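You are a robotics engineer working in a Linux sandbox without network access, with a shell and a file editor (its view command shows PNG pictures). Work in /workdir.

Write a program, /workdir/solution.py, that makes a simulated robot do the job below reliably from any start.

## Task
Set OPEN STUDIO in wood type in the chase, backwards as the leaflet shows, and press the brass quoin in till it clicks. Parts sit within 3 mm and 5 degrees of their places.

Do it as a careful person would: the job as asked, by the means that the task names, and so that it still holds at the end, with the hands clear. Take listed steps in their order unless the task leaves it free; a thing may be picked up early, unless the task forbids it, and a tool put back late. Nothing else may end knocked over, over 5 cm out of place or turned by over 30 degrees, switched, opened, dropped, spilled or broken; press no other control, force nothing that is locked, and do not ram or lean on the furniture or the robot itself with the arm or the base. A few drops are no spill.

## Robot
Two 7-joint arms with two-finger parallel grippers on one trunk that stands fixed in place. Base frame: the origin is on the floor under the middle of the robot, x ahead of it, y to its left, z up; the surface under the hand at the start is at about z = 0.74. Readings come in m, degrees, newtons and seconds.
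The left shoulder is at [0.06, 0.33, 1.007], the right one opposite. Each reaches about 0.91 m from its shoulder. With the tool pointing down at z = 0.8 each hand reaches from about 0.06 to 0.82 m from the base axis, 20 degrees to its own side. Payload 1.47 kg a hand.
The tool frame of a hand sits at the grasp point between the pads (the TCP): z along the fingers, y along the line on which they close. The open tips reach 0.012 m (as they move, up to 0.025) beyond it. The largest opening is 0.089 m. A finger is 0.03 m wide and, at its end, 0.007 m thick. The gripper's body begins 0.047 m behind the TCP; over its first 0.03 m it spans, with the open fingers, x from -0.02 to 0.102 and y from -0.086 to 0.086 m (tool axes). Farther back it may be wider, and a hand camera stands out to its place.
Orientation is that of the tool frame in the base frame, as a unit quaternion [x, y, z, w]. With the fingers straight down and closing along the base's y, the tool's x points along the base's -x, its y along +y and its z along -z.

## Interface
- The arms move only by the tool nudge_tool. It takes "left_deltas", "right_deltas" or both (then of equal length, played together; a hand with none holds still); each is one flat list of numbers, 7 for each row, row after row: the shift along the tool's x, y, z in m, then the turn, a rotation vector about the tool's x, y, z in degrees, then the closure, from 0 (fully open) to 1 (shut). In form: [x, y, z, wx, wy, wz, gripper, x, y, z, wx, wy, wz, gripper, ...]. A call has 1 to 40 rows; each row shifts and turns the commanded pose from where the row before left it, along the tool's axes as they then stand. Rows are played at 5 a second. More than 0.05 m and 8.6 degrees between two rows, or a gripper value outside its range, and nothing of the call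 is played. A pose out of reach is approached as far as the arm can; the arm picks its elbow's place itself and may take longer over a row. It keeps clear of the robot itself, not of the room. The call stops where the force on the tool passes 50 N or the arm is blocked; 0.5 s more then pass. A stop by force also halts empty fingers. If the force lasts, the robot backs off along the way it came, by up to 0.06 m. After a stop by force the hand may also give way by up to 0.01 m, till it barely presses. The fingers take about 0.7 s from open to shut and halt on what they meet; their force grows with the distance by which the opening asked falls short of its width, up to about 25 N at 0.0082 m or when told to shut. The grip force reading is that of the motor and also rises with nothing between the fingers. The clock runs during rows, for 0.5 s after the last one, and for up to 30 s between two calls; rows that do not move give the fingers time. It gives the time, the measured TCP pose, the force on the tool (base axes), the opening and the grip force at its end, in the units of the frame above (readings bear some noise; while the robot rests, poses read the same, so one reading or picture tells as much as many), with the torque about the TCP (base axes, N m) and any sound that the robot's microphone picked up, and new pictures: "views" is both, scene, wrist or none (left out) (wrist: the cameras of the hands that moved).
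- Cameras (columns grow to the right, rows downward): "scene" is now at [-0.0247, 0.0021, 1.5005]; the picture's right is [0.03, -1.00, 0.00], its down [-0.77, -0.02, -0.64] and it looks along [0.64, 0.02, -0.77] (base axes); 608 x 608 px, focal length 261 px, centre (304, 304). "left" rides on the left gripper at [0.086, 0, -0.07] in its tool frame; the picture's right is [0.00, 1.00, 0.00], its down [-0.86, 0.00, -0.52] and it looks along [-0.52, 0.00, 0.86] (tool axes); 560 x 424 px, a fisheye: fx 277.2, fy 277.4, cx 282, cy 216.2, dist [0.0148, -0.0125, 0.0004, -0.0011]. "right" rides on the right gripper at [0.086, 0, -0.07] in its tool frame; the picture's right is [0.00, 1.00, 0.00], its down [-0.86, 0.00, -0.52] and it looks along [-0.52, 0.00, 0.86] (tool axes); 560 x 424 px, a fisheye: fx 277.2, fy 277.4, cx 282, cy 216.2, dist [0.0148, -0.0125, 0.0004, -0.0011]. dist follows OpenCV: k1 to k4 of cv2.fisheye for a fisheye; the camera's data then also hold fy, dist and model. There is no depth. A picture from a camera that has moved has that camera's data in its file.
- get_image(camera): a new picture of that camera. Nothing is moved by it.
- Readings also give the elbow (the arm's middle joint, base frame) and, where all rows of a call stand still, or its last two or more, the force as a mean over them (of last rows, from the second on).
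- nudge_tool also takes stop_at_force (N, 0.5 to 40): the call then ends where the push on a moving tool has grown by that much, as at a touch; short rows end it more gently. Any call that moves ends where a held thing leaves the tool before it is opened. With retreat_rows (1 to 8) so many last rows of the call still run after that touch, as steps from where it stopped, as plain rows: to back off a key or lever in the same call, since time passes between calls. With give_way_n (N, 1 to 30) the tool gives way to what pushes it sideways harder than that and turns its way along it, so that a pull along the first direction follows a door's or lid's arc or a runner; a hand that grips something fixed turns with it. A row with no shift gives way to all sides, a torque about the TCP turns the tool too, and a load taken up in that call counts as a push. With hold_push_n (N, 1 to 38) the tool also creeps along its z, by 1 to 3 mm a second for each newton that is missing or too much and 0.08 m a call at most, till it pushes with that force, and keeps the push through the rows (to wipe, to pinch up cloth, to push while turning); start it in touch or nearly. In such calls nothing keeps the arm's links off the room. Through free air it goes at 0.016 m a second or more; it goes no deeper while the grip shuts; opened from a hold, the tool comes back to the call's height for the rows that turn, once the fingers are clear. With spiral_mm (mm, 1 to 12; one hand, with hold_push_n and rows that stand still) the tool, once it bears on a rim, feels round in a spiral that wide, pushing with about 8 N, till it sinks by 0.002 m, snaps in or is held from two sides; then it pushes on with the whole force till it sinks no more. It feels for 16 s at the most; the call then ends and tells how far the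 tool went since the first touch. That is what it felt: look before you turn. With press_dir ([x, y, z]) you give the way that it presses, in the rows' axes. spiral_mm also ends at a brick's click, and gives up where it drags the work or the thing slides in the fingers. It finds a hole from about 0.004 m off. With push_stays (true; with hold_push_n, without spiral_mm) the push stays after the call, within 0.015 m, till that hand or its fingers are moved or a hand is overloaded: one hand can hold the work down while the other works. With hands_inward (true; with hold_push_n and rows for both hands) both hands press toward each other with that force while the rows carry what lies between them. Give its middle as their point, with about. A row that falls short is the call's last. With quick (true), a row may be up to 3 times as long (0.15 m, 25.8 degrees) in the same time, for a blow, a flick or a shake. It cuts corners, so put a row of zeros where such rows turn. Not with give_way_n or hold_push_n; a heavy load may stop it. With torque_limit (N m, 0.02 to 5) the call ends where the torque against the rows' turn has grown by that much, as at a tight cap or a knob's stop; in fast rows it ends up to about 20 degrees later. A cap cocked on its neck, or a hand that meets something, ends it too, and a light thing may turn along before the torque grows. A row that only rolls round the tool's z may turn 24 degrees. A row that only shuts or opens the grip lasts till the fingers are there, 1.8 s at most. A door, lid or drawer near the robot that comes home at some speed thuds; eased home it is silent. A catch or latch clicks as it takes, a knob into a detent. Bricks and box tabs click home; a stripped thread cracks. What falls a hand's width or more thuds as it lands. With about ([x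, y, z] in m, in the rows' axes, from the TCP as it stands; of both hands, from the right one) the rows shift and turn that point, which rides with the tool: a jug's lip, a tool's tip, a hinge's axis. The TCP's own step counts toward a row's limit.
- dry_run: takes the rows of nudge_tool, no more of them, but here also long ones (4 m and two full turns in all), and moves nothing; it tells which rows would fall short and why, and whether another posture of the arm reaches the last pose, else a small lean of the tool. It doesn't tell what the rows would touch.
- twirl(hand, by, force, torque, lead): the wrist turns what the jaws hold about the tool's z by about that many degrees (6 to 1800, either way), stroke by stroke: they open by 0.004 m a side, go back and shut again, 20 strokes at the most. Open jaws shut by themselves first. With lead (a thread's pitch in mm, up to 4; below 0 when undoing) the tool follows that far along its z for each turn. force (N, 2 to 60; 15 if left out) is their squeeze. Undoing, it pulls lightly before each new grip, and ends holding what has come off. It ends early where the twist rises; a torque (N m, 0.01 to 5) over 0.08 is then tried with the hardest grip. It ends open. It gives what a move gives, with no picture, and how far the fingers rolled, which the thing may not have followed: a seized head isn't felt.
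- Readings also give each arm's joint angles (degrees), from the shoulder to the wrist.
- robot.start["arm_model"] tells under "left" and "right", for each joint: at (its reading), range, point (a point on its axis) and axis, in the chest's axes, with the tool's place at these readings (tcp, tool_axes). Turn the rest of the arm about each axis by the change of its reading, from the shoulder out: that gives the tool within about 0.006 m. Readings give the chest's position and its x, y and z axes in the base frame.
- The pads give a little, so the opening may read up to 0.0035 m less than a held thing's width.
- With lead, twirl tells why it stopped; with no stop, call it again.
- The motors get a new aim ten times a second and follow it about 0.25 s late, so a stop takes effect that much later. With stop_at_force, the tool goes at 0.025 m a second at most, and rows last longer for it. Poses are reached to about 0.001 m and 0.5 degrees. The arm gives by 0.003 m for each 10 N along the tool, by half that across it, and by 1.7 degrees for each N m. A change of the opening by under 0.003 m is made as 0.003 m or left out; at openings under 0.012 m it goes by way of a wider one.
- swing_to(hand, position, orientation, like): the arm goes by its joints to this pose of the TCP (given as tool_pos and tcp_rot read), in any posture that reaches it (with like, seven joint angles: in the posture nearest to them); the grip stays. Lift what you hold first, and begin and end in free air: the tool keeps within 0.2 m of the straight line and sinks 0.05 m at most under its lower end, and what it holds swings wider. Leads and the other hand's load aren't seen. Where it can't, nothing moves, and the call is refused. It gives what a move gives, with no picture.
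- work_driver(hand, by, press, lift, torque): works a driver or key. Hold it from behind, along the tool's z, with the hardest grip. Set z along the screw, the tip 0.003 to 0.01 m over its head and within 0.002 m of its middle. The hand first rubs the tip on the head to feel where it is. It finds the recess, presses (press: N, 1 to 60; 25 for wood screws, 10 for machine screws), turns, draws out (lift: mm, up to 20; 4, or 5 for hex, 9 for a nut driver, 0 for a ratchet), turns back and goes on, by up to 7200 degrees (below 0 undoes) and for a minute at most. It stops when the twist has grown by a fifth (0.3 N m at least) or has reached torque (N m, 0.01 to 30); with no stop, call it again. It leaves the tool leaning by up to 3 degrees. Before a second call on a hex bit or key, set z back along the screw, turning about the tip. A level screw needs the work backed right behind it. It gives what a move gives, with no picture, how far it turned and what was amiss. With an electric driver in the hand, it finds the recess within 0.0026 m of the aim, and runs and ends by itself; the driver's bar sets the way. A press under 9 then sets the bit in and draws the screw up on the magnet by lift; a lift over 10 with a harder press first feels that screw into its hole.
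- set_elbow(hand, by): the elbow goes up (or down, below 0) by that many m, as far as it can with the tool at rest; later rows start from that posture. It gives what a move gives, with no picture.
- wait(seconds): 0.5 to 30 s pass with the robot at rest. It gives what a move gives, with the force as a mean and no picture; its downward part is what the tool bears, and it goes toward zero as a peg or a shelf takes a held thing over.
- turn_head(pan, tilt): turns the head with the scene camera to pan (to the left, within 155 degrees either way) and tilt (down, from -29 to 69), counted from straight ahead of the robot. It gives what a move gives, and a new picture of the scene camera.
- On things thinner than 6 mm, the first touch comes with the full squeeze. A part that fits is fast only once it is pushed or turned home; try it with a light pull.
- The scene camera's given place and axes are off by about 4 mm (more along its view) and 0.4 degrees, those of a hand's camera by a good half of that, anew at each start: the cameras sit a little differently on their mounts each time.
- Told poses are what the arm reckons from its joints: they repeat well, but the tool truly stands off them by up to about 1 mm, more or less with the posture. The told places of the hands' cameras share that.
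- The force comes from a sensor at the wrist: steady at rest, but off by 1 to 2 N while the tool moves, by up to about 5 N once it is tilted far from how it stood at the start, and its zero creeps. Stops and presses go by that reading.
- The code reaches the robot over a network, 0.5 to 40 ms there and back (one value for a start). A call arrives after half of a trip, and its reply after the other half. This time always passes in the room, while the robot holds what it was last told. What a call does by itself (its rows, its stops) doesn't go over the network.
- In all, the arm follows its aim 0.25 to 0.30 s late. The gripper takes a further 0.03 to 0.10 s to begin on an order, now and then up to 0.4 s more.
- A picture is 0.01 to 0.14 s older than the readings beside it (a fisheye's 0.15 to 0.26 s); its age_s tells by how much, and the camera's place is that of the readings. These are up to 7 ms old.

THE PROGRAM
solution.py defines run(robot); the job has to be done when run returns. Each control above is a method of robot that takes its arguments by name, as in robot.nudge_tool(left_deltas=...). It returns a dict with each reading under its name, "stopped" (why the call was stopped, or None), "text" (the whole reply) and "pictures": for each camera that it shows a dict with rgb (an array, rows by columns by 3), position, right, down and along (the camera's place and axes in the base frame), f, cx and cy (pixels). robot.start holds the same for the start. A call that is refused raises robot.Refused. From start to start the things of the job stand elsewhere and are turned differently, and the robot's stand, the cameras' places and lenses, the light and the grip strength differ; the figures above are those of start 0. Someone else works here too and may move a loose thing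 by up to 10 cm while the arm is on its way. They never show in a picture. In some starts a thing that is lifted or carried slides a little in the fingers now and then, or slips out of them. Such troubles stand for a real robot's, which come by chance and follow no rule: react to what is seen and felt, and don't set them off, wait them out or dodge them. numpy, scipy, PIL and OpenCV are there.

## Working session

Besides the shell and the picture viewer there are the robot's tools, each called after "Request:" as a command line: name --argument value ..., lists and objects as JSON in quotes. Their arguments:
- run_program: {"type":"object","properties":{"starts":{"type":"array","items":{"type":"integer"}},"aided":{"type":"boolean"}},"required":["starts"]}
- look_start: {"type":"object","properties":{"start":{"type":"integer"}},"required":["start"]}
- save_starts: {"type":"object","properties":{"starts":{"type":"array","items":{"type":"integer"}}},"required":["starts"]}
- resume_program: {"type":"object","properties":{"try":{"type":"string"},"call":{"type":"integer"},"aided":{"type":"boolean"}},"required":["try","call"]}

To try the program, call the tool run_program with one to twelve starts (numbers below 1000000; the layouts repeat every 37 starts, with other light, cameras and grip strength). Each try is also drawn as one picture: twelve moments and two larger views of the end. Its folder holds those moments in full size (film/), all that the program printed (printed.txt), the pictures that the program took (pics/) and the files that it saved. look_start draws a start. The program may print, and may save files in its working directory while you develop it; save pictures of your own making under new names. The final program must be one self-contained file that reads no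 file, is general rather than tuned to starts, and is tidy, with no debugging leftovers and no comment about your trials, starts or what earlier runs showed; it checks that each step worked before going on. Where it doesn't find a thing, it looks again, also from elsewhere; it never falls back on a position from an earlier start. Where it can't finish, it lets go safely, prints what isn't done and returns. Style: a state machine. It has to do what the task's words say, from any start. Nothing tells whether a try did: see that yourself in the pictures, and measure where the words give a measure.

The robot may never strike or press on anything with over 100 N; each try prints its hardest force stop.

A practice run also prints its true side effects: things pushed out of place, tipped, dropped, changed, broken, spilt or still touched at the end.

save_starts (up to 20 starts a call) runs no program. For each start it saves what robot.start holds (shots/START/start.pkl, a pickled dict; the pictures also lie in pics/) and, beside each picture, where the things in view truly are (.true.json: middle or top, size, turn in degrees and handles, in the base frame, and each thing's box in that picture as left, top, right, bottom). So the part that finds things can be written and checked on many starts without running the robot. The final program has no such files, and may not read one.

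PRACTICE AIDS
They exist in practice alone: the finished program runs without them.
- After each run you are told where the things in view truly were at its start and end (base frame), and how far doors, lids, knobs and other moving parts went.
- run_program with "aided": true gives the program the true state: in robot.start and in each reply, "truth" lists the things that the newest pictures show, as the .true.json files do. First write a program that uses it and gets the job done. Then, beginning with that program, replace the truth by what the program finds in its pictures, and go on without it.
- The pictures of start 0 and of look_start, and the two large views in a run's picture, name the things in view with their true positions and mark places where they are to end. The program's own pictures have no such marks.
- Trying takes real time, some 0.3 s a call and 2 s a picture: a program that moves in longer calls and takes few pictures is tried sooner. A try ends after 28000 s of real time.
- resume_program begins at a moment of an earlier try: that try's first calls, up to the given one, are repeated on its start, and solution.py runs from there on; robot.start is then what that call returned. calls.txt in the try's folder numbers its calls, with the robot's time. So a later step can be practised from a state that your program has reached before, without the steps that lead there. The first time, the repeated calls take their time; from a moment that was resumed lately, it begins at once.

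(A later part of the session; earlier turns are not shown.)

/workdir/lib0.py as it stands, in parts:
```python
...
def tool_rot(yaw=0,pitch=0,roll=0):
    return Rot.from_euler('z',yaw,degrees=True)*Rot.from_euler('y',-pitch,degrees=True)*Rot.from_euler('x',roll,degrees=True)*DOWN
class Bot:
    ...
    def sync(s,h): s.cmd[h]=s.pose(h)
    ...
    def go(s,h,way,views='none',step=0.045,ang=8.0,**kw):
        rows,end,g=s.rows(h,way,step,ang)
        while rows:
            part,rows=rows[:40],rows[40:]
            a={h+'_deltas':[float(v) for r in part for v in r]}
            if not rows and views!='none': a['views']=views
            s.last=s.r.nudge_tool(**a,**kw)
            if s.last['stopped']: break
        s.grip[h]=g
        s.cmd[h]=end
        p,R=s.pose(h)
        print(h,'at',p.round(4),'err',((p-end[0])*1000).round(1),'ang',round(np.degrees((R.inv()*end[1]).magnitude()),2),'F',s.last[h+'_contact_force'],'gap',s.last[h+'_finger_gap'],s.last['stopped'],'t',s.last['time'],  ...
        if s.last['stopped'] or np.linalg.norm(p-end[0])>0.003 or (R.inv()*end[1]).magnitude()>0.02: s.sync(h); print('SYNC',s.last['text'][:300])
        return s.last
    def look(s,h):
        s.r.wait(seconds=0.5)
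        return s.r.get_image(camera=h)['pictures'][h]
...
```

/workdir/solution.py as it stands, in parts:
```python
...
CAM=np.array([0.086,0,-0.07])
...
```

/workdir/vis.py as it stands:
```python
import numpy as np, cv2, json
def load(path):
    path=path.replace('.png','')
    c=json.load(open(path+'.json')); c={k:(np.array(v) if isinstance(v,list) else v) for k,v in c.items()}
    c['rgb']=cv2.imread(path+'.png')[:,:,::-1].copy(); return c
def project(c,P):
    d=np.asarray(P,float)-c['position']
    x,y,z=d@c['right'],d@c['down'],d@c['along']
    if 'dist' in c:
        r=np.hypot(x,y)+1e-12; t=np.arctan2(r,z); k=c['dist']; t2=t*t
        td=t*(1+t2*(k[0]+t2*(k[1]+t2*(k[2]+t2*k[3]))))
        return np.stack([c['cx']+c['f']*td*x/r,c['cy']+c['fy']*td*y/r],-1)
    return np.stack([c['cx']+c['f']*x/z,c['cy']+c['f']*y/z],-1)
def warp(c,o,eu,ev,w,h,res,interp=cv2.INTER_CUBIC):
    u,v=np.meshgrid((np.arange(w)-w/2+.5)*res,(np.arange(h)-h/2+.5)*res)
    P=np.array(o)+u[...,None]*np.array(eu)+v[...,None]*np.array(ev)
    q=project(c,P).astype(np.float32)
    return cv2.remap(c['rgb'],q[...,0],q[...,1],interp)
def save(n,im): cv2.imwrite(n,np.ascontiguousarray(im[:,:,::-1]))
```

View /tmp/a.png

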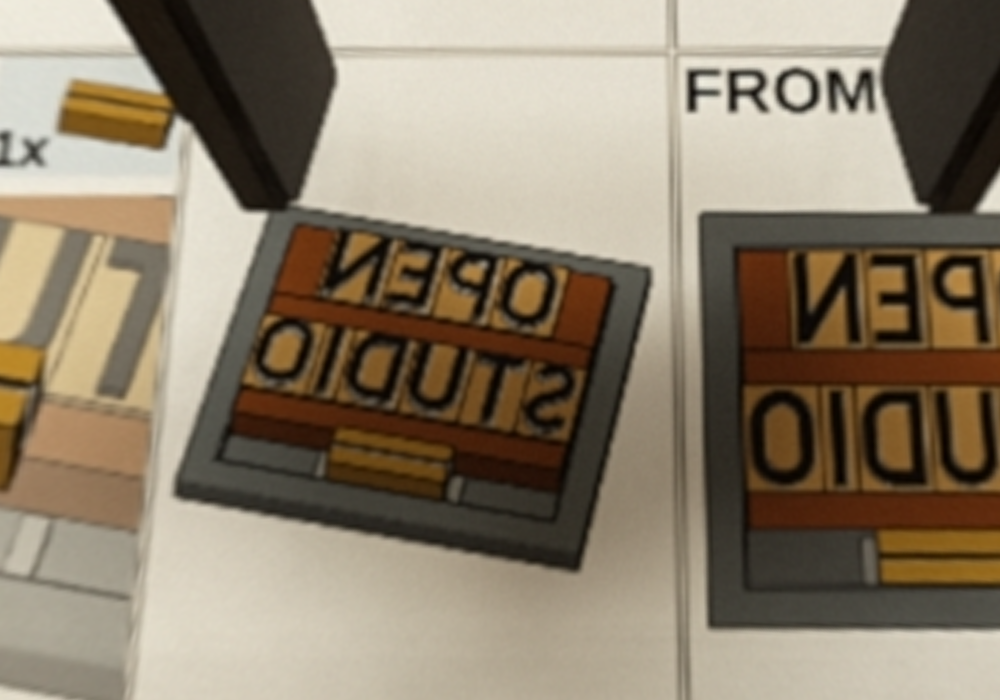

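View /tmp/b.png

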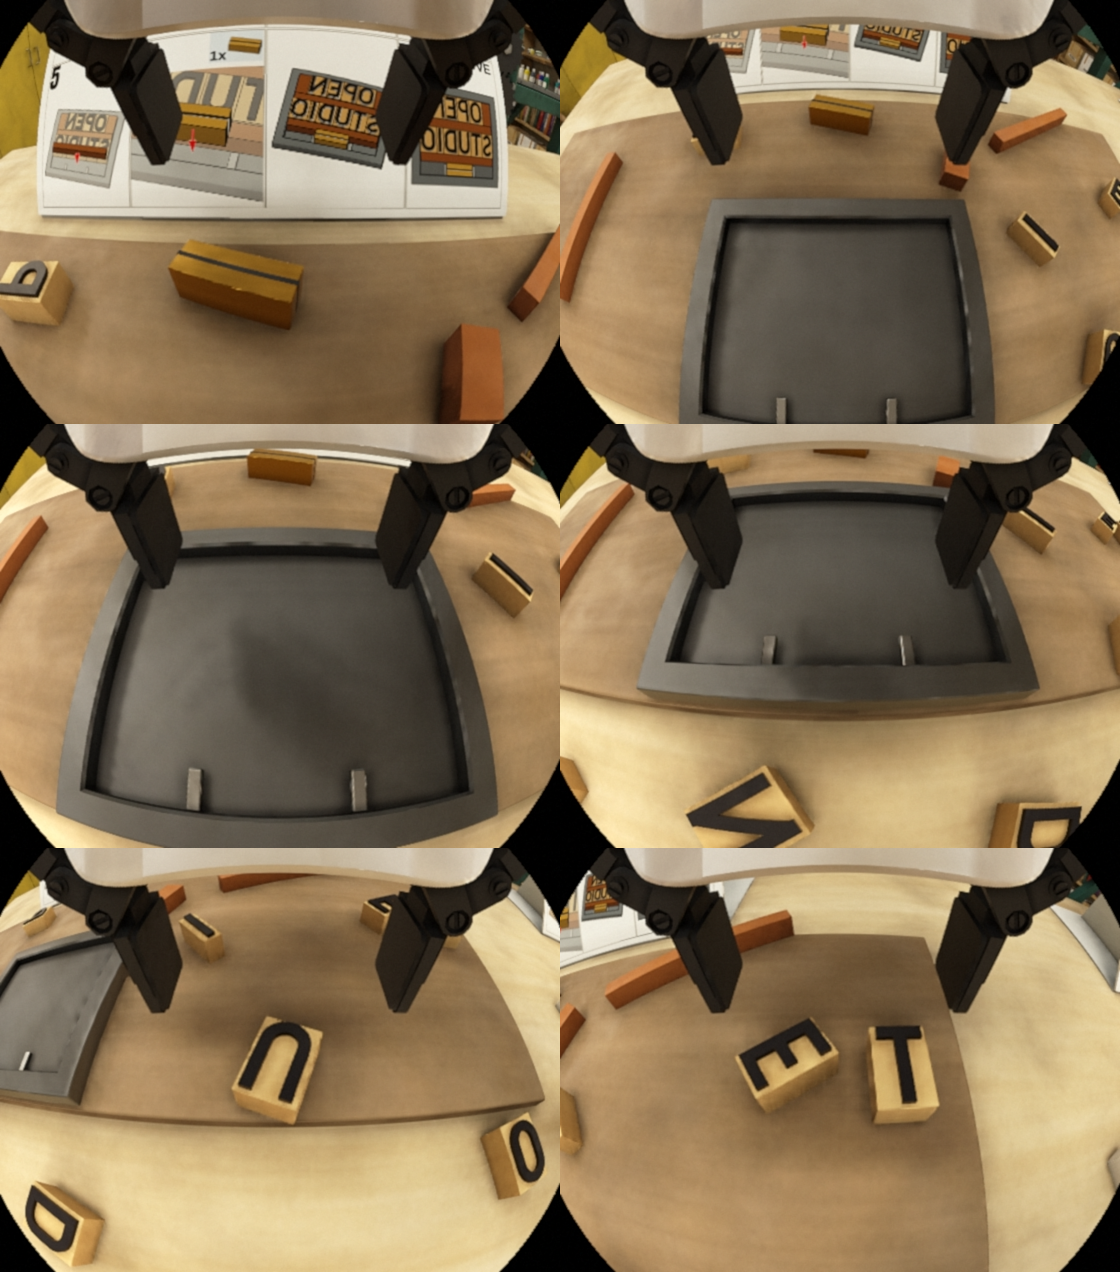

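```bash
cd /workdir; python3 - <<'E'
from vis import *
d='runs/004_start0/pics/'
def top(n,o,w,h,res,yaw=-90,gain=1):
    c=load(d+n+'_right'); a=np.radians(yaw); eu=np.array([np.cos(a),np.sin(a),0]); ev=np.array([np.sin(a),-np.cos(a),0])
    return np.clip(warp(c,o,eu,ev,w,h,res)*float(gain),0,255).astype(np.uint8)
im=top('022',[0.59,0.03,0.766],1100,950,0.0002,gain=1.8)
save('/tmp/a.png',im)
L=[top('043',[0.528,-0.18,0.775],400,500,0.00015,70),top('046',[0.68,-0.275,0.775],400,500,0.00015,33),top('046',[0.675,-0.328,0.775],400,500,0.00015,-88)]
M=[top('015',[0.766,0.027,0.774],600,400,0.00015,-107),top('015',[0.746,0.142,0.775],600,400,0.00015,-171)]
save('/tmp/b.png',np.vstack([np.hstack(L),np.hstack(M)]))
E
```

```text
(no output)
```

View /tmp/a.png

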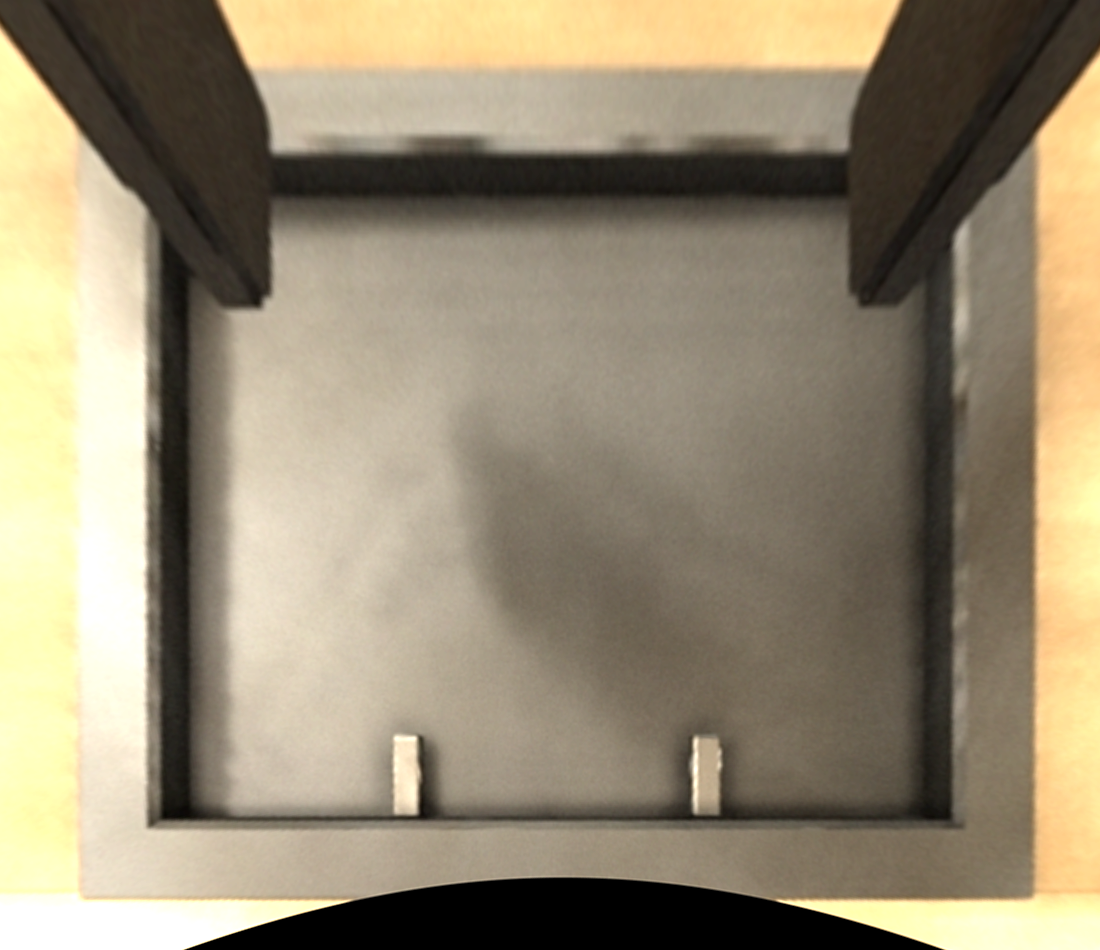

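View /tmp/b.png

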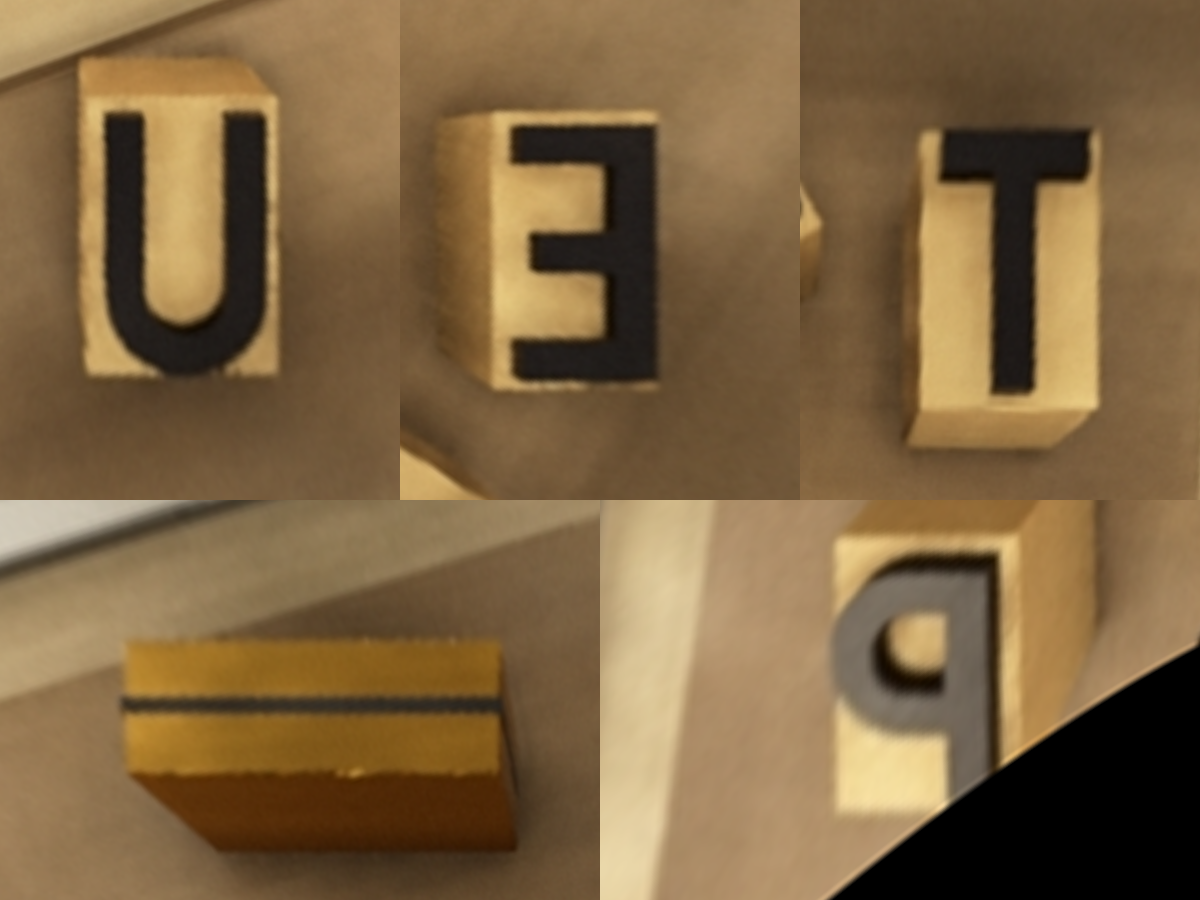

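```bash
cd /workdir; python3 - <<'E'
s=open('lib0.py').read()
a=s.index("        print(h,'at'"); b=s.index("        return s.last\n    def look")
s=s[:a]+'''        short=np.linalg.norm(p-end[0])>0.003 or (R.inv()*end[1]).magnitude()>0.02
        extra={k:v for k,v in s.last.items() if not k.startswith(('left_','right_','chest','head','left joints','right joints')) and k not in('text','pictures','time','stopped','truth')}
        print(h[0],p.round(4),'e',((p-end[0])*1000).round(1),round(np.degrees((R.inv()*end[1]).magnitude()),1),'F',s.last[h+'_contact_force'],'gap',s.last[h+'_finger_gap'],s.last[h+'_gripper_force'],(s.last['stopped'] or '')[:70],'t',s.last['time'], 'J', np.round(s.last[h+'_joint angles']).astype(int),extra or '')
        if s.last['stopped'] or short: s.sync(h)
'''+s[b:]
open('lib0.py','w').write(s)
E
cat lib0.py > solution.py; cat >> solution.py <<'E'
def run(robot):
    t0=time.time()
    b=Bot(robot)
    b.go('right',[([0.35,-0.4,1.05],tool_rot())])
    r=robot.swing_to(hand='left',position=[0.5,0.3,1.05],orientation=[0,1,0,0],like=[0,10,0,90,0,80,-170]); b.last=r; b.sync('left'); print(r['left_joint angles'],r['time'],r.get('left joints allow a turn about the tool\'s z of'))
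    for p,y in [([0.6,0.0,0.85],0),([0.58,-0.15,0.85],90),([0.38,0.3,0.85],170),([0.38,0.3,0.85],270),([0.38,0.1,0.85],180),([0.7,0.3,0.85],90),([0.5,0.15,0.95],0)]:
        b.go('left',[(p,tool_rot(y))])
    # look at the left fingers with the right camera
    b.go('right',[([0.45,-0.1,1.0],tool_rot(-10))])
    b.go('left',[([0.55,0.06,0.93],tool_rot(90))])
    R=tool_rot(25,59); 
    b.go('right',[([0.40,-0.15,1.0],tool_rot(0))])
    b.go('left',[([0.58,-0.1,0.90],tool_rot(0))])
    R=tool_rot(0,59)
    b.go('right',[([0.46,-0.1,0.95],R)]); b.look('right')
    for g in (0.25,0.5,0.75,0.9,1.0):
        b.go('left',[(b.cmd['left'][0],b.cmd['left'][1],g)])
        if g in(0.5,1.0): b.look('right')
    b.go('left',[(b.cmd['left'][0],tool_rot(90))]); b.look('right')
    b.go('left',[([0.55,0.3,0.95],tool_rot(0))])
    b.go('right',[([0.46,-0.1,0.95],tool_rot(0),1)])
    R=tool_rot(-90)
    # rib height
    b.go('right',[([0.535,0.0,0.81],R),([0.535,0.0,0.795],R)])
    b.go('right',[([0.535,0.0,0.778],R)],step=0.0005,stop_at_force=4)
    b.go('right',[([0.535,0.0,0.80],R),([0.59,0.0,0.80],R),([0.59,0.0,0.787],R)])
    b.go('right',[([0.59,0.0,0.778],R)],step=0.0005,stop_at_force=4)
    b.go('right',[([0.59,0.0,0.784],R),([0.645,0.0,0.784],R)])
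    b.go('right',[([0.66,0.0,0.784],R)],step=0.0005,stop_at_force=4)
    for i in range(6):
        b.go('right',[(b.cmd['right'][0]+[0.0007,0,0],R)])
    b.go('right',[([0.63,0.0,0.784],R),([0.63,0.0,0.83],R,0)])
    # quoin
    R=tool_rot(-17,25)
    q=np.array([0.766,0.027,0.752]); tip=R.apply([0,0,0.022])
    b.go('right',[([0.5,-0.3,1.0],tool_rot())])
    b.go('left',[([0.6,0.1,0.9],tool_rot(0),0),(q+[0,0,0.06]-tip,R,0.15)]); b.look('left')
    b.go('left',[(q+[0.003,0,0.011]-tip,R,0.15)],step=0.005,stop_at_force=8)
    b.go('left',[(b.cmd['left'][0],R,1)])
    b.go('left',[(b.cmd['left'][0]+[0,0,0.04],R,1)]); b.look('left')
    R=tool_rot(0,25); tip=R.apply([0,0,0.022]); q=np.array([0.59-0.067+0.011,0.03,0.756])
    b.go('left',[(q+[0.003,0,0.05]-tip,R),(q+[0.003,0,0.026]-tip,R)]); b.look('left')
    r=b.go('left',[(q+[0.003,0,0.006]-tip,R)],step=0.0005,stop_at_force=8); b.look('left')
    for i in range(2):
        r=b.go('left',[(b.cmd['left'][0]+[0,0,-0.006],R)],step=0.0005,stop_at_force=12)
    b.go('left',[(b.cmd['left'][0],R,0.2)])
    b.go('left',[(b.cmd['left'][0]+[0,0,0.04],R)]); b.look('left')
    print(time.time()-t0)
E
```

```text
(no output)
```

Request:
run_program --starts '[0]' --aided true

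```text
start 0: the program ran to its end; ended at 123 s after 65 calls; force stops 0; side effects: none; picture: runs/005_start0/film.png
truly, at the start (base frame, m): wooden spacer middle [0.476, 0.289, 0.749], turned 68.0 degrees; letter o type middle [0.473, -0.32, 0.752], turned -79.0 degrees; letter p type middle [0.746, 0.142, 0.764], turned -171.0 degrees; letter e type middle [0.68, -0.275, 0.764], turned 33.0 degrees; letter n type middle [0.457, 0.066, 0.752], turned 35.0 degrees; wooden spacer middle [0.711, -0.069, 0.761], turned -111.0 degrees; furniture stick middle [0.651, 0.272, 0.761], turned 177.0 degrees; letter s type middle [0.436, 0.197, 0.752], turned -126.0 degrees; letter t type middle [0.675, -0.328, 0.764], turned -88.0 degrees; letter u type middle [0.528, -0.18, 0.764], turned 70.0 degrees; letter d type middle [0.438, -0.063, 0.752], turned -15.0 degrees; letter i type middle [0.638, -0.122, 0.764], turned 130.0 degrees; letter o type middle [0.619, 0.371, 0.764], turned 63.0 degrees; furniture stick middle [0.774, -0.191, 0.761], turned 116.0 degrees; spring quoin middle [0.766, 0.027, 0.763], turned -107.0 degrees; iron chase middle [0.59, 0.03, 0.759], turned -90.0 degrees
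truly, at the end (base frame, m): wooden spacer middle [0.476, 0.289, 0.749], turned 68.0 degrees; letter o type middle [0.473, -0.32, 0.752], turned -79.0 degrees; letter p type middle [0.746, 0.142, 0.764], turned -171.0 degrees; letter e type middle [0.68, -0.275, 0.764], turned 33.0 degrees; letter n type middle [0.457, 0.066, 0.752], turned 35.0 degrees; wooden spacer middle [0.711, -0.069, 0.761], turned -111.0 degrees; furniture stick middle [0.651, 0.272, 0.761], turned 177.0 degrees; letter s type middle [0.436, 0.197, 0.752], turned -126.0 degrees; letter t type middle [0.675, -0.328, 0.764], turned -88.0 degrees; letter u type middle [0.528, -0.18, 0.764], turned 70.0 degrees; letter d type middle [0.438, -0.063, 0.752], turned -15.0 degrees; letter i type middle [0.638, -0.122, 0.764], turned 130.0 degrees; letter o type middle [0.619, 0.371, 0.764], turned 63.0 degrees; furniture stick middle [0.774, -0.191, 0.761], turned 116.0 degrees; spring quoin middle [0.743, 0.081, 0.763], turned -107.0 degrees; iron chase middle [0.585, 0.031, 0.759], turned -90.0 degrees
] {'stopped in row 16 (right hand)': "the force on the tool changed by as much as was asked; the commanded pose now lies on the row's line, as far along as the tool got"}
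r [6.506e-01 1.000e-04 7.837e-01] e [-0.7  0.2 -0.1] 0.4 F [-2.9, -0.4, 0.6] gap 0.0 19.9  t 76.5 J [ 37  55 -13  66  12  61 -66] 
r [6.506e-01 1.000e-04 7.837e-01] e [-1.4  0.2 -0.1] 0.4 F [-3.0, -0.5, 0.7] gap 0.0 20.0  t 77.3 J [ 37  55 -13  66  12  61 -66] 
r [6.508e-01 2.000e-04 7.837e-01] e [-1.9  0.3 -0.1] 0.6 F [-5.3, -1.3, 1.7] gap 0.0 19.7  t 78.1 J [ 37  55 -13  66  12  61 -66] 
r [0.6514 0.0009 0.7837] e [-2.   1.  -0.1] 0.6 F [-5.4, -1.0, 1.5] gap 0.0 19.9  t 78.9 J [ 37  55 -13  65  12  61 -66] 
r [0.6516 0.001  0.7837] e [-2.5  1.1 -0.1] 0.6 F [-6.9, -0.8, 3.5] gap 0.0 20.0  t 79.7 J [ 37  55 -13  65  12  61 -66] 
r [0.6522 0.0011 0.7837] e [-2.6  1.2 -0.1] 0.7 F [-6.2, -0.8, 1.8] gap 0.0 19.9  t 80.4 J [ 37  55 -12  65  12  62 -66] 
r [6.301e-01 4.000e-04 8.301e-01] e [0.1 0.4 0.1] 0.4 F [0.1, 0.1, 0.0] gap 0.0888 0.1  t 81.6 J [ 39  46 -13  73  10  62 -65] 
r [ 0.5006 -0.2979  1.0017] e [0.6 2.1 1.7] 0.3 F [0.0, 0.2, -0.1] gap 0.0888 0.1  t 85.4 J [  18   -6  -13  118   -2   68 -174] 
l [0.7576 0.0305 0.8315] e [ 0.5  0.8 -0.4] 0.1 F [0.0, 0.2, -0.1] gap 0.0757 0.1  t 88.9 J [  11   52   18   72  -28   34 -157] 
l [0.7611 0.0296 0.7816] e [ 1.  -0.1 -1.3] 0.1 F [0.1, 0.3, -0.3] gap 0.0757 0.0  t 93.3 J [  12   58   17   70  -30   30 -156] 
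l [0.7602 0.0295 0.7815] e [ 0.1 -0.2 -1.4] 0.1 F [0.4, 0.1, -0.1] gap 0.0 20.1  t 94.7 J [  12   58   17   71  -30   30 -156] 
l [0.7595 0.0305 0.8188] e [-0.6  0.8 -4.1] 0.1 F [0.0, 0.0, 0.3] gap 0.0 20.3  t 96.4 J [  11   54   18   72  -29   34 -157] 
l [0.5299 0.0291 0.8035] e [ 2.2 -0.9  1.6] 0.4 F [-0.2, 0.3, -0.1] gap 0.0 19.9  t 100.3 J [  33   22    0  124  -48   18 -104] 
l [0.5302 0.0293 0.7876] e [ 2.5 -0.7  5.7] 0.6 F [2.9, 0.7, 3.3] gap 0.0 19.1  t 110.7 J [  34   24   -2  123  -51   17 -100] 
l [0.5318 0.0288 0.7844] e [ 1.6 -0.5  2.8] 0.1 F [5.2, -0.4, 6.8] gap 0.0 18.8  t 114.9 J [  34   25   -1  123  -50   17 -101] 
l [0.5317 0.0287 0.7843] e [-0.1 -0.1  5.9] 0.1 F [0.9, 2.7, 17.1] gap 0.0 18.9  t 118.1 J [  33   25   -1  122  -50   17 -101] 
l [0.5304 0.0302 0.7751] e [-1.3  1.5 -9.2] 0.7 F [7.1, -0.8, 0.4] gap 0.0712 0.0  t 120.8 J [  34   26   -1  122  -50   16 -100] 
l [0.5288 0.0294 0.8135] e [-1.6 -0.8 -1.6] 0.3 F [0.1, 0.0, -0.1] gap 0.0716 0.1  t 122.2 J [  31   21    2  124  -47   20 -105] 
166.06842017173767
```

```bash
cd /workdir; d=$(ls -d runs/* | tail -1); echo $d; cat $d/printed.txt | cut -c1-260; ls $d/pics | grep png | tr '\n' ' '
```

```text
runs/005_start0
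r [ 0.3492 -0.4003  1.0494] e [-0.8 -0.3 -0.6] 0.2 F [0.3, 0.0, 0.1] gap 0.0888 0.1  t 2.2 J [  37  -46  -34  134  -24   87 -167] 
[15.8, -7.5, -11.0, 111.4, -1.7, 76.1, -174.9] 4.3 None
l [ 6.017e-01 -7.000e-04  8.531e-01] e [ 1.7 -0.7  3.1] 0.3 F [0.1, 0.1, -0.3] gap 0.0888 0.0  t 7.5 J [  30   38    2   82   -1   60 -148] 
l [ 0.5791 -0.1501  0.849 ] e [-0.9 -0.1 -1. ] 0.3 F [0.3, 0.2, 0.0] gap 0.0888 0.0  t 11.3 J [ 48  60 -12  45  11  75 -51] 
l [0.3799 0.3005 0.8486] e [-0.1  0.5 -1.4] 0.1 F [0.0, 0.2, -0.1] gap 0.0888 0.0  t 14.4 J [ 41 -22 -37 156 -19  43   9] 
l [0.3801 0.3009 0.849 ] e [ 0.1  0.9 -1. ] 0.3 F [-0.2, 0.2, -0.3] gap 0.0888 0.2  t 17.6 J [ 23 -19 -19 156  -9  42 102] 
l [0.3789 0.1005 0.849 ] e [-1.1  0.5 -1. ] 0.5 F [-0.5, 0.0, 0.1] gap 0.0888 0.1  t 20.6 J [ 47  -4 -11 143  -1  41  36] 
l [0.701  0.2993 0.8488] e [ 1.  -0.7 -1.2] 0.2 F [-0.1, -0.3, 0.5] gap 0.0888 0.0  t 23.6 J [ 12  41 -13  79  10  61 -93] 
l [0.4988 0.1503 0.9484] e [-1.2  0.3 -1.6] 0.3 F [-0.6, 0.2, -0.1] gap 0.0888 0.1  t 26.6 J [  18    2    4  118    0   60 -158] 
r [ 0.4501 -0.1001  0.9995] e [ 0.1 -0.1 -0.5] 0.2 F [0.0, 0.1, 0.0] gap 0.0888 0.0  t 29.1 J [  52   -5  -21  116   -2   68 -138] 
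l [0.5499 0.0605 0.9286] e [-0.1  0.5 -1.4] 0.3 F [-0.1, 0.0, -0.4] gap 0.0888 0.0  t 32.1 J [ 31  19  -3  99   1  62 -62] 
r [ 0.4    -0.1499  0.9996] e [ 0.   0.1 -0.4] 0.3 F [-0.1, 0.1, 0.4] gap 0.0888 0.0  t 33.1 J [  51  -19  -21  130   -7   68 -146] 
l [ 0.5789 -0.1     0.898 ] e [-1.1  0.  -2. ] 0.3 F [-0.4, -0.2, -0.3] gap 0.0888 0.0  t 36.2 J [  31   47   15   61  -11   73 -136] 
r [ 0.4607 -0.1005  0.9499] e [ 0.7 -0.5 -0.1] 0.1 F [-0.3, -0.5, 0.9] gap 0.0888 0.0  t 38.4 J [  26  -15   12  150 -101   30  -53] 
l [ 0.579  -0.0997  0.8985] e [-1.   0.3 -1.5] 0.3 F [-0.2, 0.3, -0.1] gap 0.0668 0.2  t 40.5 J [  31   47   15   61  -11   73 -135] 
l [ 0.579  -0.0997  0.8985] e [-1.   0.3 -1.5] 0.3 F [-0.2, 0.5, -0.1] gap 0.0449 0.0  t 41.5 J [  31   47   15   61  -11   73 -135] 
l [ 0.579  -0.0997  0.8985] e [-1.   0.3 -1.5] 0.3 F [0.0, 0.1, 0.0] gap 0.022 0.1  t 43.7 J [  31   47   15   61  -11   73 -135] 
l [ 0.579  -0.0997  0.8985] e [-1.   0.3 -1.5] 0.3 F [-0.1, 0.1, -0.2] gap 0.0081 0.1  t 44.7 J [  31   47   15   61  -11   73 -135] 
l [ 0.579  -0.0997  0.8985] e [-1.   0.3 -1.5] 0.3 F [0.1, -0.1, -0.3] gap 0.0 19.9  t 45.7 J [  31   47   15   61  -11   73 -136] 
l [ 0.5787 -0.1008  0.8986] e [-1.3 -0.8 -1.4] 0.2 F [0.1, -0.4, -0.3] gap 0.0 20.5  t 49.7 J [ 41  46  -2  61   1  73 -51] 
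l [0.5505 0.3006 0.9488] e [ 0.5  0.6 -1.2] 0.1 F [0.0, 0.1, -0.4] gap 0.0 19.8  t 54.2 J [ -14    5   17  114   -2   61 -175] 
r [ 0.4603 -0.1007  0.9497] e [ 0.3 -0.7 -0.3] 0.3 F [-0.2, 0.2, 0.1] gap 0.0 20.2  t 56.4 J [  41   -1  -11  121    0   60 -150] 
r [ 0.5357 -0.0009  0.7943] e [ 0.7 -0.9 -0.7] 0.3 F [-0.3, 0.0, 0.4] gap 0.0 19.4  t 59.5 J [ 48  34 -16 101  12  46 -62] 
r [ 5.353e-01 -7.000e-04  7.844e-01] e [ 0.3 -0.7  6.4] 0.2 F [-0.1, 0.2, 0.8] gap 0.0 20.0 stopped in row 25 (right hand): the force on the tool changed by as mu t 65.1 J [ 48  35 -15 102  12  45 -63] {'stopped in row 25 (right hand)': "the force on the tool 
r [ 5.901e-01 -2.000e-04  7.873e-01] e [ 0.1 -0.2  0.3] 0.3 F [0.4, 0.5, -0.1] gap 0.0 20.4  t 66.6 J [ 43  43 -14  87  12  52 -65] 
r [ 5.902e-01 -1.000e-04  7.806e-01] e [ 0.2 -0.1  2.6] 0.3 F [0.0, 0.2, 0.8] gap 0.0 18.8 stopped in row 18 (right hand): the force on the tool changed by as mu t 70.7 J [ 42  43 -14  87  12  51 -65] {'stopped in row 18 (right hand)': "the force on the tool c
r [ 6.451e-01 -2.000e-04  7.836e-01] e [ 0.1 -0.2 -0.4] 0.3 F [-0.1, 0.0, 0.2] gap 0.0 20.2  t 71.9 J [ 37  53 -13  69  12  59 -67] 
r [ 6.506e-01 -1.000e-04  7.838e-01] e [-9.4 -0.1 -0.2] 0.3 F [-0.5, 0.1, 0.1] gap 0.0 19.8 stopped in row 16 (right hand): the force on the tool changed by as mu t 75.7 J [ 37  54 -12  67  12  60 -67] {'stopped in row 16 (right hand)': "the force on the tool 
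r [6.506e-01 1.000e-04 7.837e-01] e [-0.7  0.2 -0.1] 0.4 F [-2.9, -0.4, 0.6] gap 0.0 19.9  t 76.5 J [ 37  55 -13  66  12  61 -66] 
r [6.506e-01 1.000e-04 7.837e-01] e [-1.4  0.2 -0.1] 0.4 F [-3.0, -0.5, 0.7] gap 0.0 20.0  t 77.3 J [ 37  55 -13  66  12  61 -66] 
r [6.508e-01 2.000e-04 7.837e-01] e [-1.9  0.3 -0.1] 0.6 F [-5.3, -1.3, 1.7] gap 0.0 19.7  t 78.1 J [ 37  55 -13  66  12  61 -66] 
r [0.6514 0.0009 0.7837] e [-2.   1.  -0.1] 0.6 F [-5.4, -1.0, 1.5] gap 0.0 19.9  t 78.9 J [ 37  55 -13  65  12  61 -66] 
r [0.6516 0.001  0.7837] e [-2.5  1.1 -0.1] 0.6 F [-6.9, -0.8, 3.5] gap 0.0 20.0  t 79.7 J [ 37  55 -13  65  12  61 -66] 
r [0.6522 0.0011 0.7837] e [-2.6  1.2 -0.1] 0.7 F [-6.2, -0.8, 1.8] gap 0.0 19.9  t 80.4 J [ 37  55 -12  65  12  62 -66] 
r [6.301e-01 4.000e-04 8.301e-01] e [0.1 0.4 0.1] 0.4 F [0.1, 0.1, 0.0] gap 0.0888 0.1  t 81.6 J [ 39  46 -13  73  10  62 -65] 
r [ 0.5006 -0.2979  1.0017] e [0.6 2.1 1.7] 0.3 F [0.0, 0.2, -0.1] gap 0.0888 0.1  t 85.4 J [  18   -6  -13  118   -2   68 -174] 
l [0.7576 0.0305 0.8315] e [ 0.5  0.8 -0.4] 0.1 F [0.0, 0.2, -0.1] gap 0.0757 0.1  t 88.9 J [  11   52   18   72  -28   34 -157] 
l [0.7611 0.0296 0.7816] e [ 1.  -0.1 -1.3] 0.1 F [0.1, 0.3, -0.3] gap 0.0757 0.0  t 93.3 J [  12   58   17   70  -30   30 -156] 
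l [0.7602 0.0295 0.7815] e [ 0.1 -0.2 -1.4] 0.1 F [0.4, 0.1, -0.1] gap 0.0 20.1  t 94.7 J [  12   58   17   71  -30   30 -156] 
l [0.7595 0.0305 0.8188] e [-0.6  0.8 -4.1] 0.1 F [0.0, 0.0, 0.3] gap 0.0 20.3  t 96.4 J [  11   54   18   72  -29   34 -157] 
l [0.5299 0.0291 0.8035] e [ 2.2 -0.9  1.6] 0.4 F [-0.2, 0.3, -0.1] gap 0.0 19.9  t 100.3 J [  33   22    0  124  -48   18 -104] 
l [0.5302 0.0293 0.7876] e [ 2.5 -0.7  5.7] 0.6 F [2.9, 0.7, 3.3] gap 0.0 19.1  t 110.7 J [  34   24   -2  123  -51   17 -100] 
l [0.5318 0.0288 0.7844] e [ 1.6 -0.5  2.8] 0.1 F [5.2, -0.4, 6.8] gap 0.0 18.8  t 114.9 J [  34   25   -1  123  -50   17 -101] 
l [0.5317 0.0287 0.7843] e [-0.1 -0.1  5.9] 0.1 F [0.9, 2.7, 17.1] gap 0.0 18.9  t 118.1 J [  33   25   -1  122  -50   17 -101] 
l [0.5304 0.0302 0.7751] e [-1.3  1.5 -9.2] 0.7 F [7.1, -0.8, 0.4] gap 0.0712 0.0  t 120.8 J [  34   26   -1  122  -50   16 -100] 
l [0.5288 0.0294 0.8135] e [-1.6 -0.8 -1.6] 0.3 F [0.1, 0.0, -0.1] gap 0.0716 0.1  t 122.2 J [  31   21    2  124  -47   20 -105] 
166.06842017173767
000_left.png 000_right.png 000_scene.png 022_right.png 026_right.png 032_right.png 036_right.png 061_left.png 067_left.png 071_left.png 076_left.png 083_left.png 
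```

```bash
cd /workdir; python3 - <<'E'
from vis import *
d='runs/005_start0/pics/'
L=[]
for n,o,eu in [('022',[0.579,-0.0997,0.8985],[0,-1,0]),('026',[0.579,-0.0997,0.8985],[0,-1,0]),('032',[0.579,-0.0997,0.8985],[0,-1,0]),('036',[0.5787,-0.1008,0.8986],[0,-1,0])]:
    c=load(d+n+'_right'); o=np.array(o)-[0.015 if n!='036' else 0.007,0,0]
    im=np.clip(warp(c,o,eu,[0,0,-1],600,400,0.0002).astype(float)**0.7*5.5,0,255).astype(np.uint8)
    for k in range(-30,31,10):
        cv2.line(im,(0,200+k*5),(20,200+k*5),(255,0,0),1); 
    for k in range(-50,51,10): cv2.line(im,(300+k*5,380),(300+k*5,400),(255,0,0),1)
    L.append(im)
ims=[cv2.resize(load(d+n+'_left')['rgb'][::-1,::-1],(600,454)) for n in ['061','067']]
save('/tmp/a.png',np.vstack([np.hstack(L[:2]),np.hstack(L[2:]),np.hstack(ims)]))
E
```

```text
(no output)
```

View /tmp/a.png

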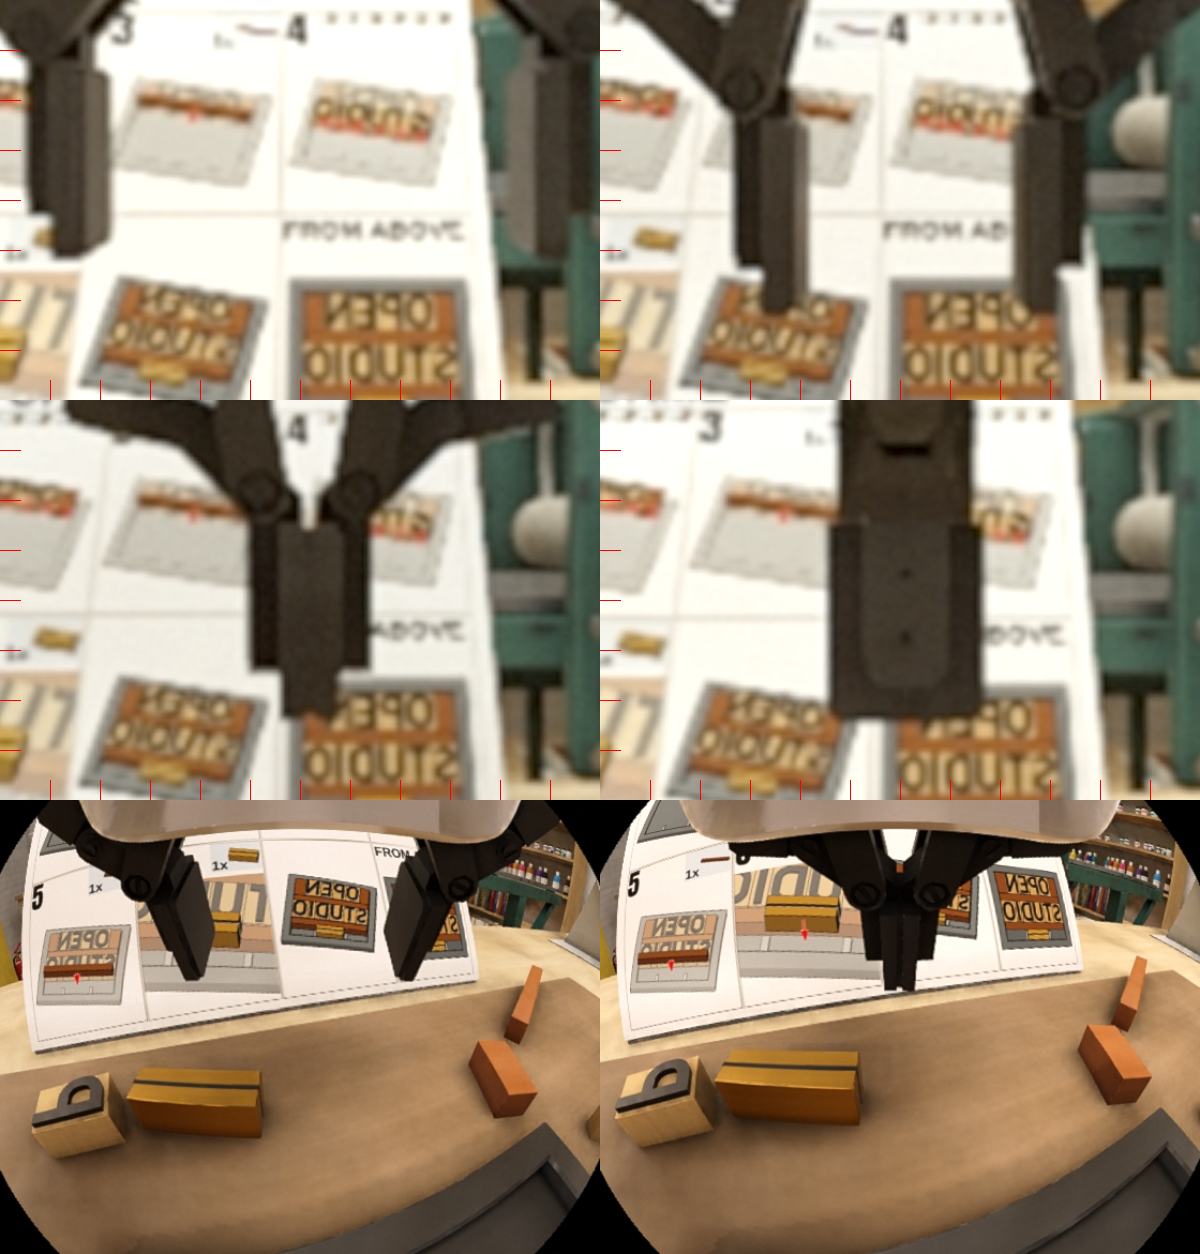

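```bash
mkdir -p /workdir/src && cd /workdir && cat > src/survey_dev.py <<'E'
import json, numpy as np, time
from scipy.spatial.transform import Rotation as Rot
FLIP=np.diag([-1.,1,-1]); CAM=np.array([0.086,0,-0.07])
def tool_axes(yaw,lean=0,roll=0): return Rot.from_euler('ZYX',[yaw,-lean,roll],degrees=True).as_matrix()@FLIP
def angles(R):
    a=Rot.from_matrix(R@FLIP).as_euler('ZYX',degrees=True); return np.array([a[0],-a[1],a[2]])
class Arm:
    def __init__(s,robot,name):
        s.robot,s.name=robot,name; s.side=1 if name=='left' else -1; s.S=np.array([0.06,0.33*s.side,1.007]); s.closure=0; s.take(robot.start)
    def take(s,r):
        s.r=r; s.p=np.array(r[s.name+'_tool_pos']); s.R=Rot.from_quat(r[s.name+'_tcp_rot']).as_matrix(); s.J=np.array(r[s.name+'_joint angles'])
    def az(s,p): return np.degrees(np.arctan2(p[1]-s.S[1],p[0]-s.S[0]))
    def stretch(s,p,R):
        d=s.S-(p-0.247*R[:,2]); a=d@R[:,2]; return np.hypot(a,np.linalg.norm(d-a*R[:,2])-0.076)
    def go(s,p,R,views='none',still=2):
        a0,a1=angles(s.R),angles(R)
        w=s.az(s.p)+s.side*(s.J[6]+180); a0[0]+=360*round((w-a0[0])/360)
        a1[0]=s.az(p)+s.side*((s.side*(a1[0]-s.az(p)))%360)
        n=max(1,int(np.ceil(max(np.linalg.norm(p-s.p)/0.045,np.abs(a1-a0).sum()/8))))
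        ts=list(np.arange(1,n)/n)+[1-0.25/n,1]+[1]*still
        rows=[];q,Q=s.p,s.R
        for t in ts:
            q1,Q1=s.p+t*(p-s.p),tool_axes(*(a0+t*(a1-a0)))
            rows.append([*(Q.T@(q1-q)),*Rot.from_matrix(Q.T@Q1).as_rotvec(degrees=True),s.closure]); q,Q=q1,Q1
        while rows:
            part,rows=rows[:40],rows[40:]
            s.take(s.robot.nudge_tool(**{s.name+'_deltas':[float(v) for r in part for v in r]},views='none' if rows else views))
        return s.r
def run(robot):
    t0=time.time(); log=[]
    A={n:Arm(robot,n) for n in('left','right')}
    for a in A.values():
        park=np.array([0.36,0.45*a.side,1.05]); R=tool_axes(a.az(park)+a.side*40)
        a.take(robot.swing_to(hand=a.name,position=list(park),orientation=list(Rot.from_matrix(R).as_quat()),like=[a.side*-a.az(park),-30,0,130,0,70,-140]))
        print(a.J)
    r=robot.turn_head(pan=0,tilt=52)
    log.append(dict(cam='scene',truth=r['truth']))
    ch=np.array([t for t in r['truth'] if t['name']=='iron chase'][0]['centre'])
    for a in A.values():
        a.take(r)
        for dx,dy in [(-0.14,0.40),(-0.14,0.24),(-0.14,0.08),(0.02,0.08),(0.02,0.24),(0.02,0.40)]:
            spot=np.array([ch[0]+dx+0.08,ch[1]+dy*a.side,0.75])
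            for lean in range(0,45,5):
                az=a.az(spot); yaw=0 if a.side*(0-az)>25 else az+a.side*25
                R=tool_axes(yaw,lean); d=tool_axes(yaw,lean+18)[:,2]
                p=spot-0.25*d-R@CAM
                if a.stretch(p,R)<0.625: break
            r=a.go(p,R,views='wrist'); log.append(dict(cam=a.name,truth=r['truth'],p=list(a.p),q=r[a.name+'_tcp_rot']))
            p0=a.p
            if dy==0.24: a.take(robot.wait(seconds=0.5))
            print(a.name,lean,((p0-p)*1000).round(1),((a.p-p0)*1000).round(1),a.J.round())
        park=np.array([0.36,0.45*a.side,1.05]); a.go(park,tool_axes(a.az(park)+a.side*40),still=0) if a.name=='left' else None
    json.dump(log,open('log.json','w')); print(time.time()-t0)
E
cp src/survey_dev.py solution.py
```

```text
(no output)
```

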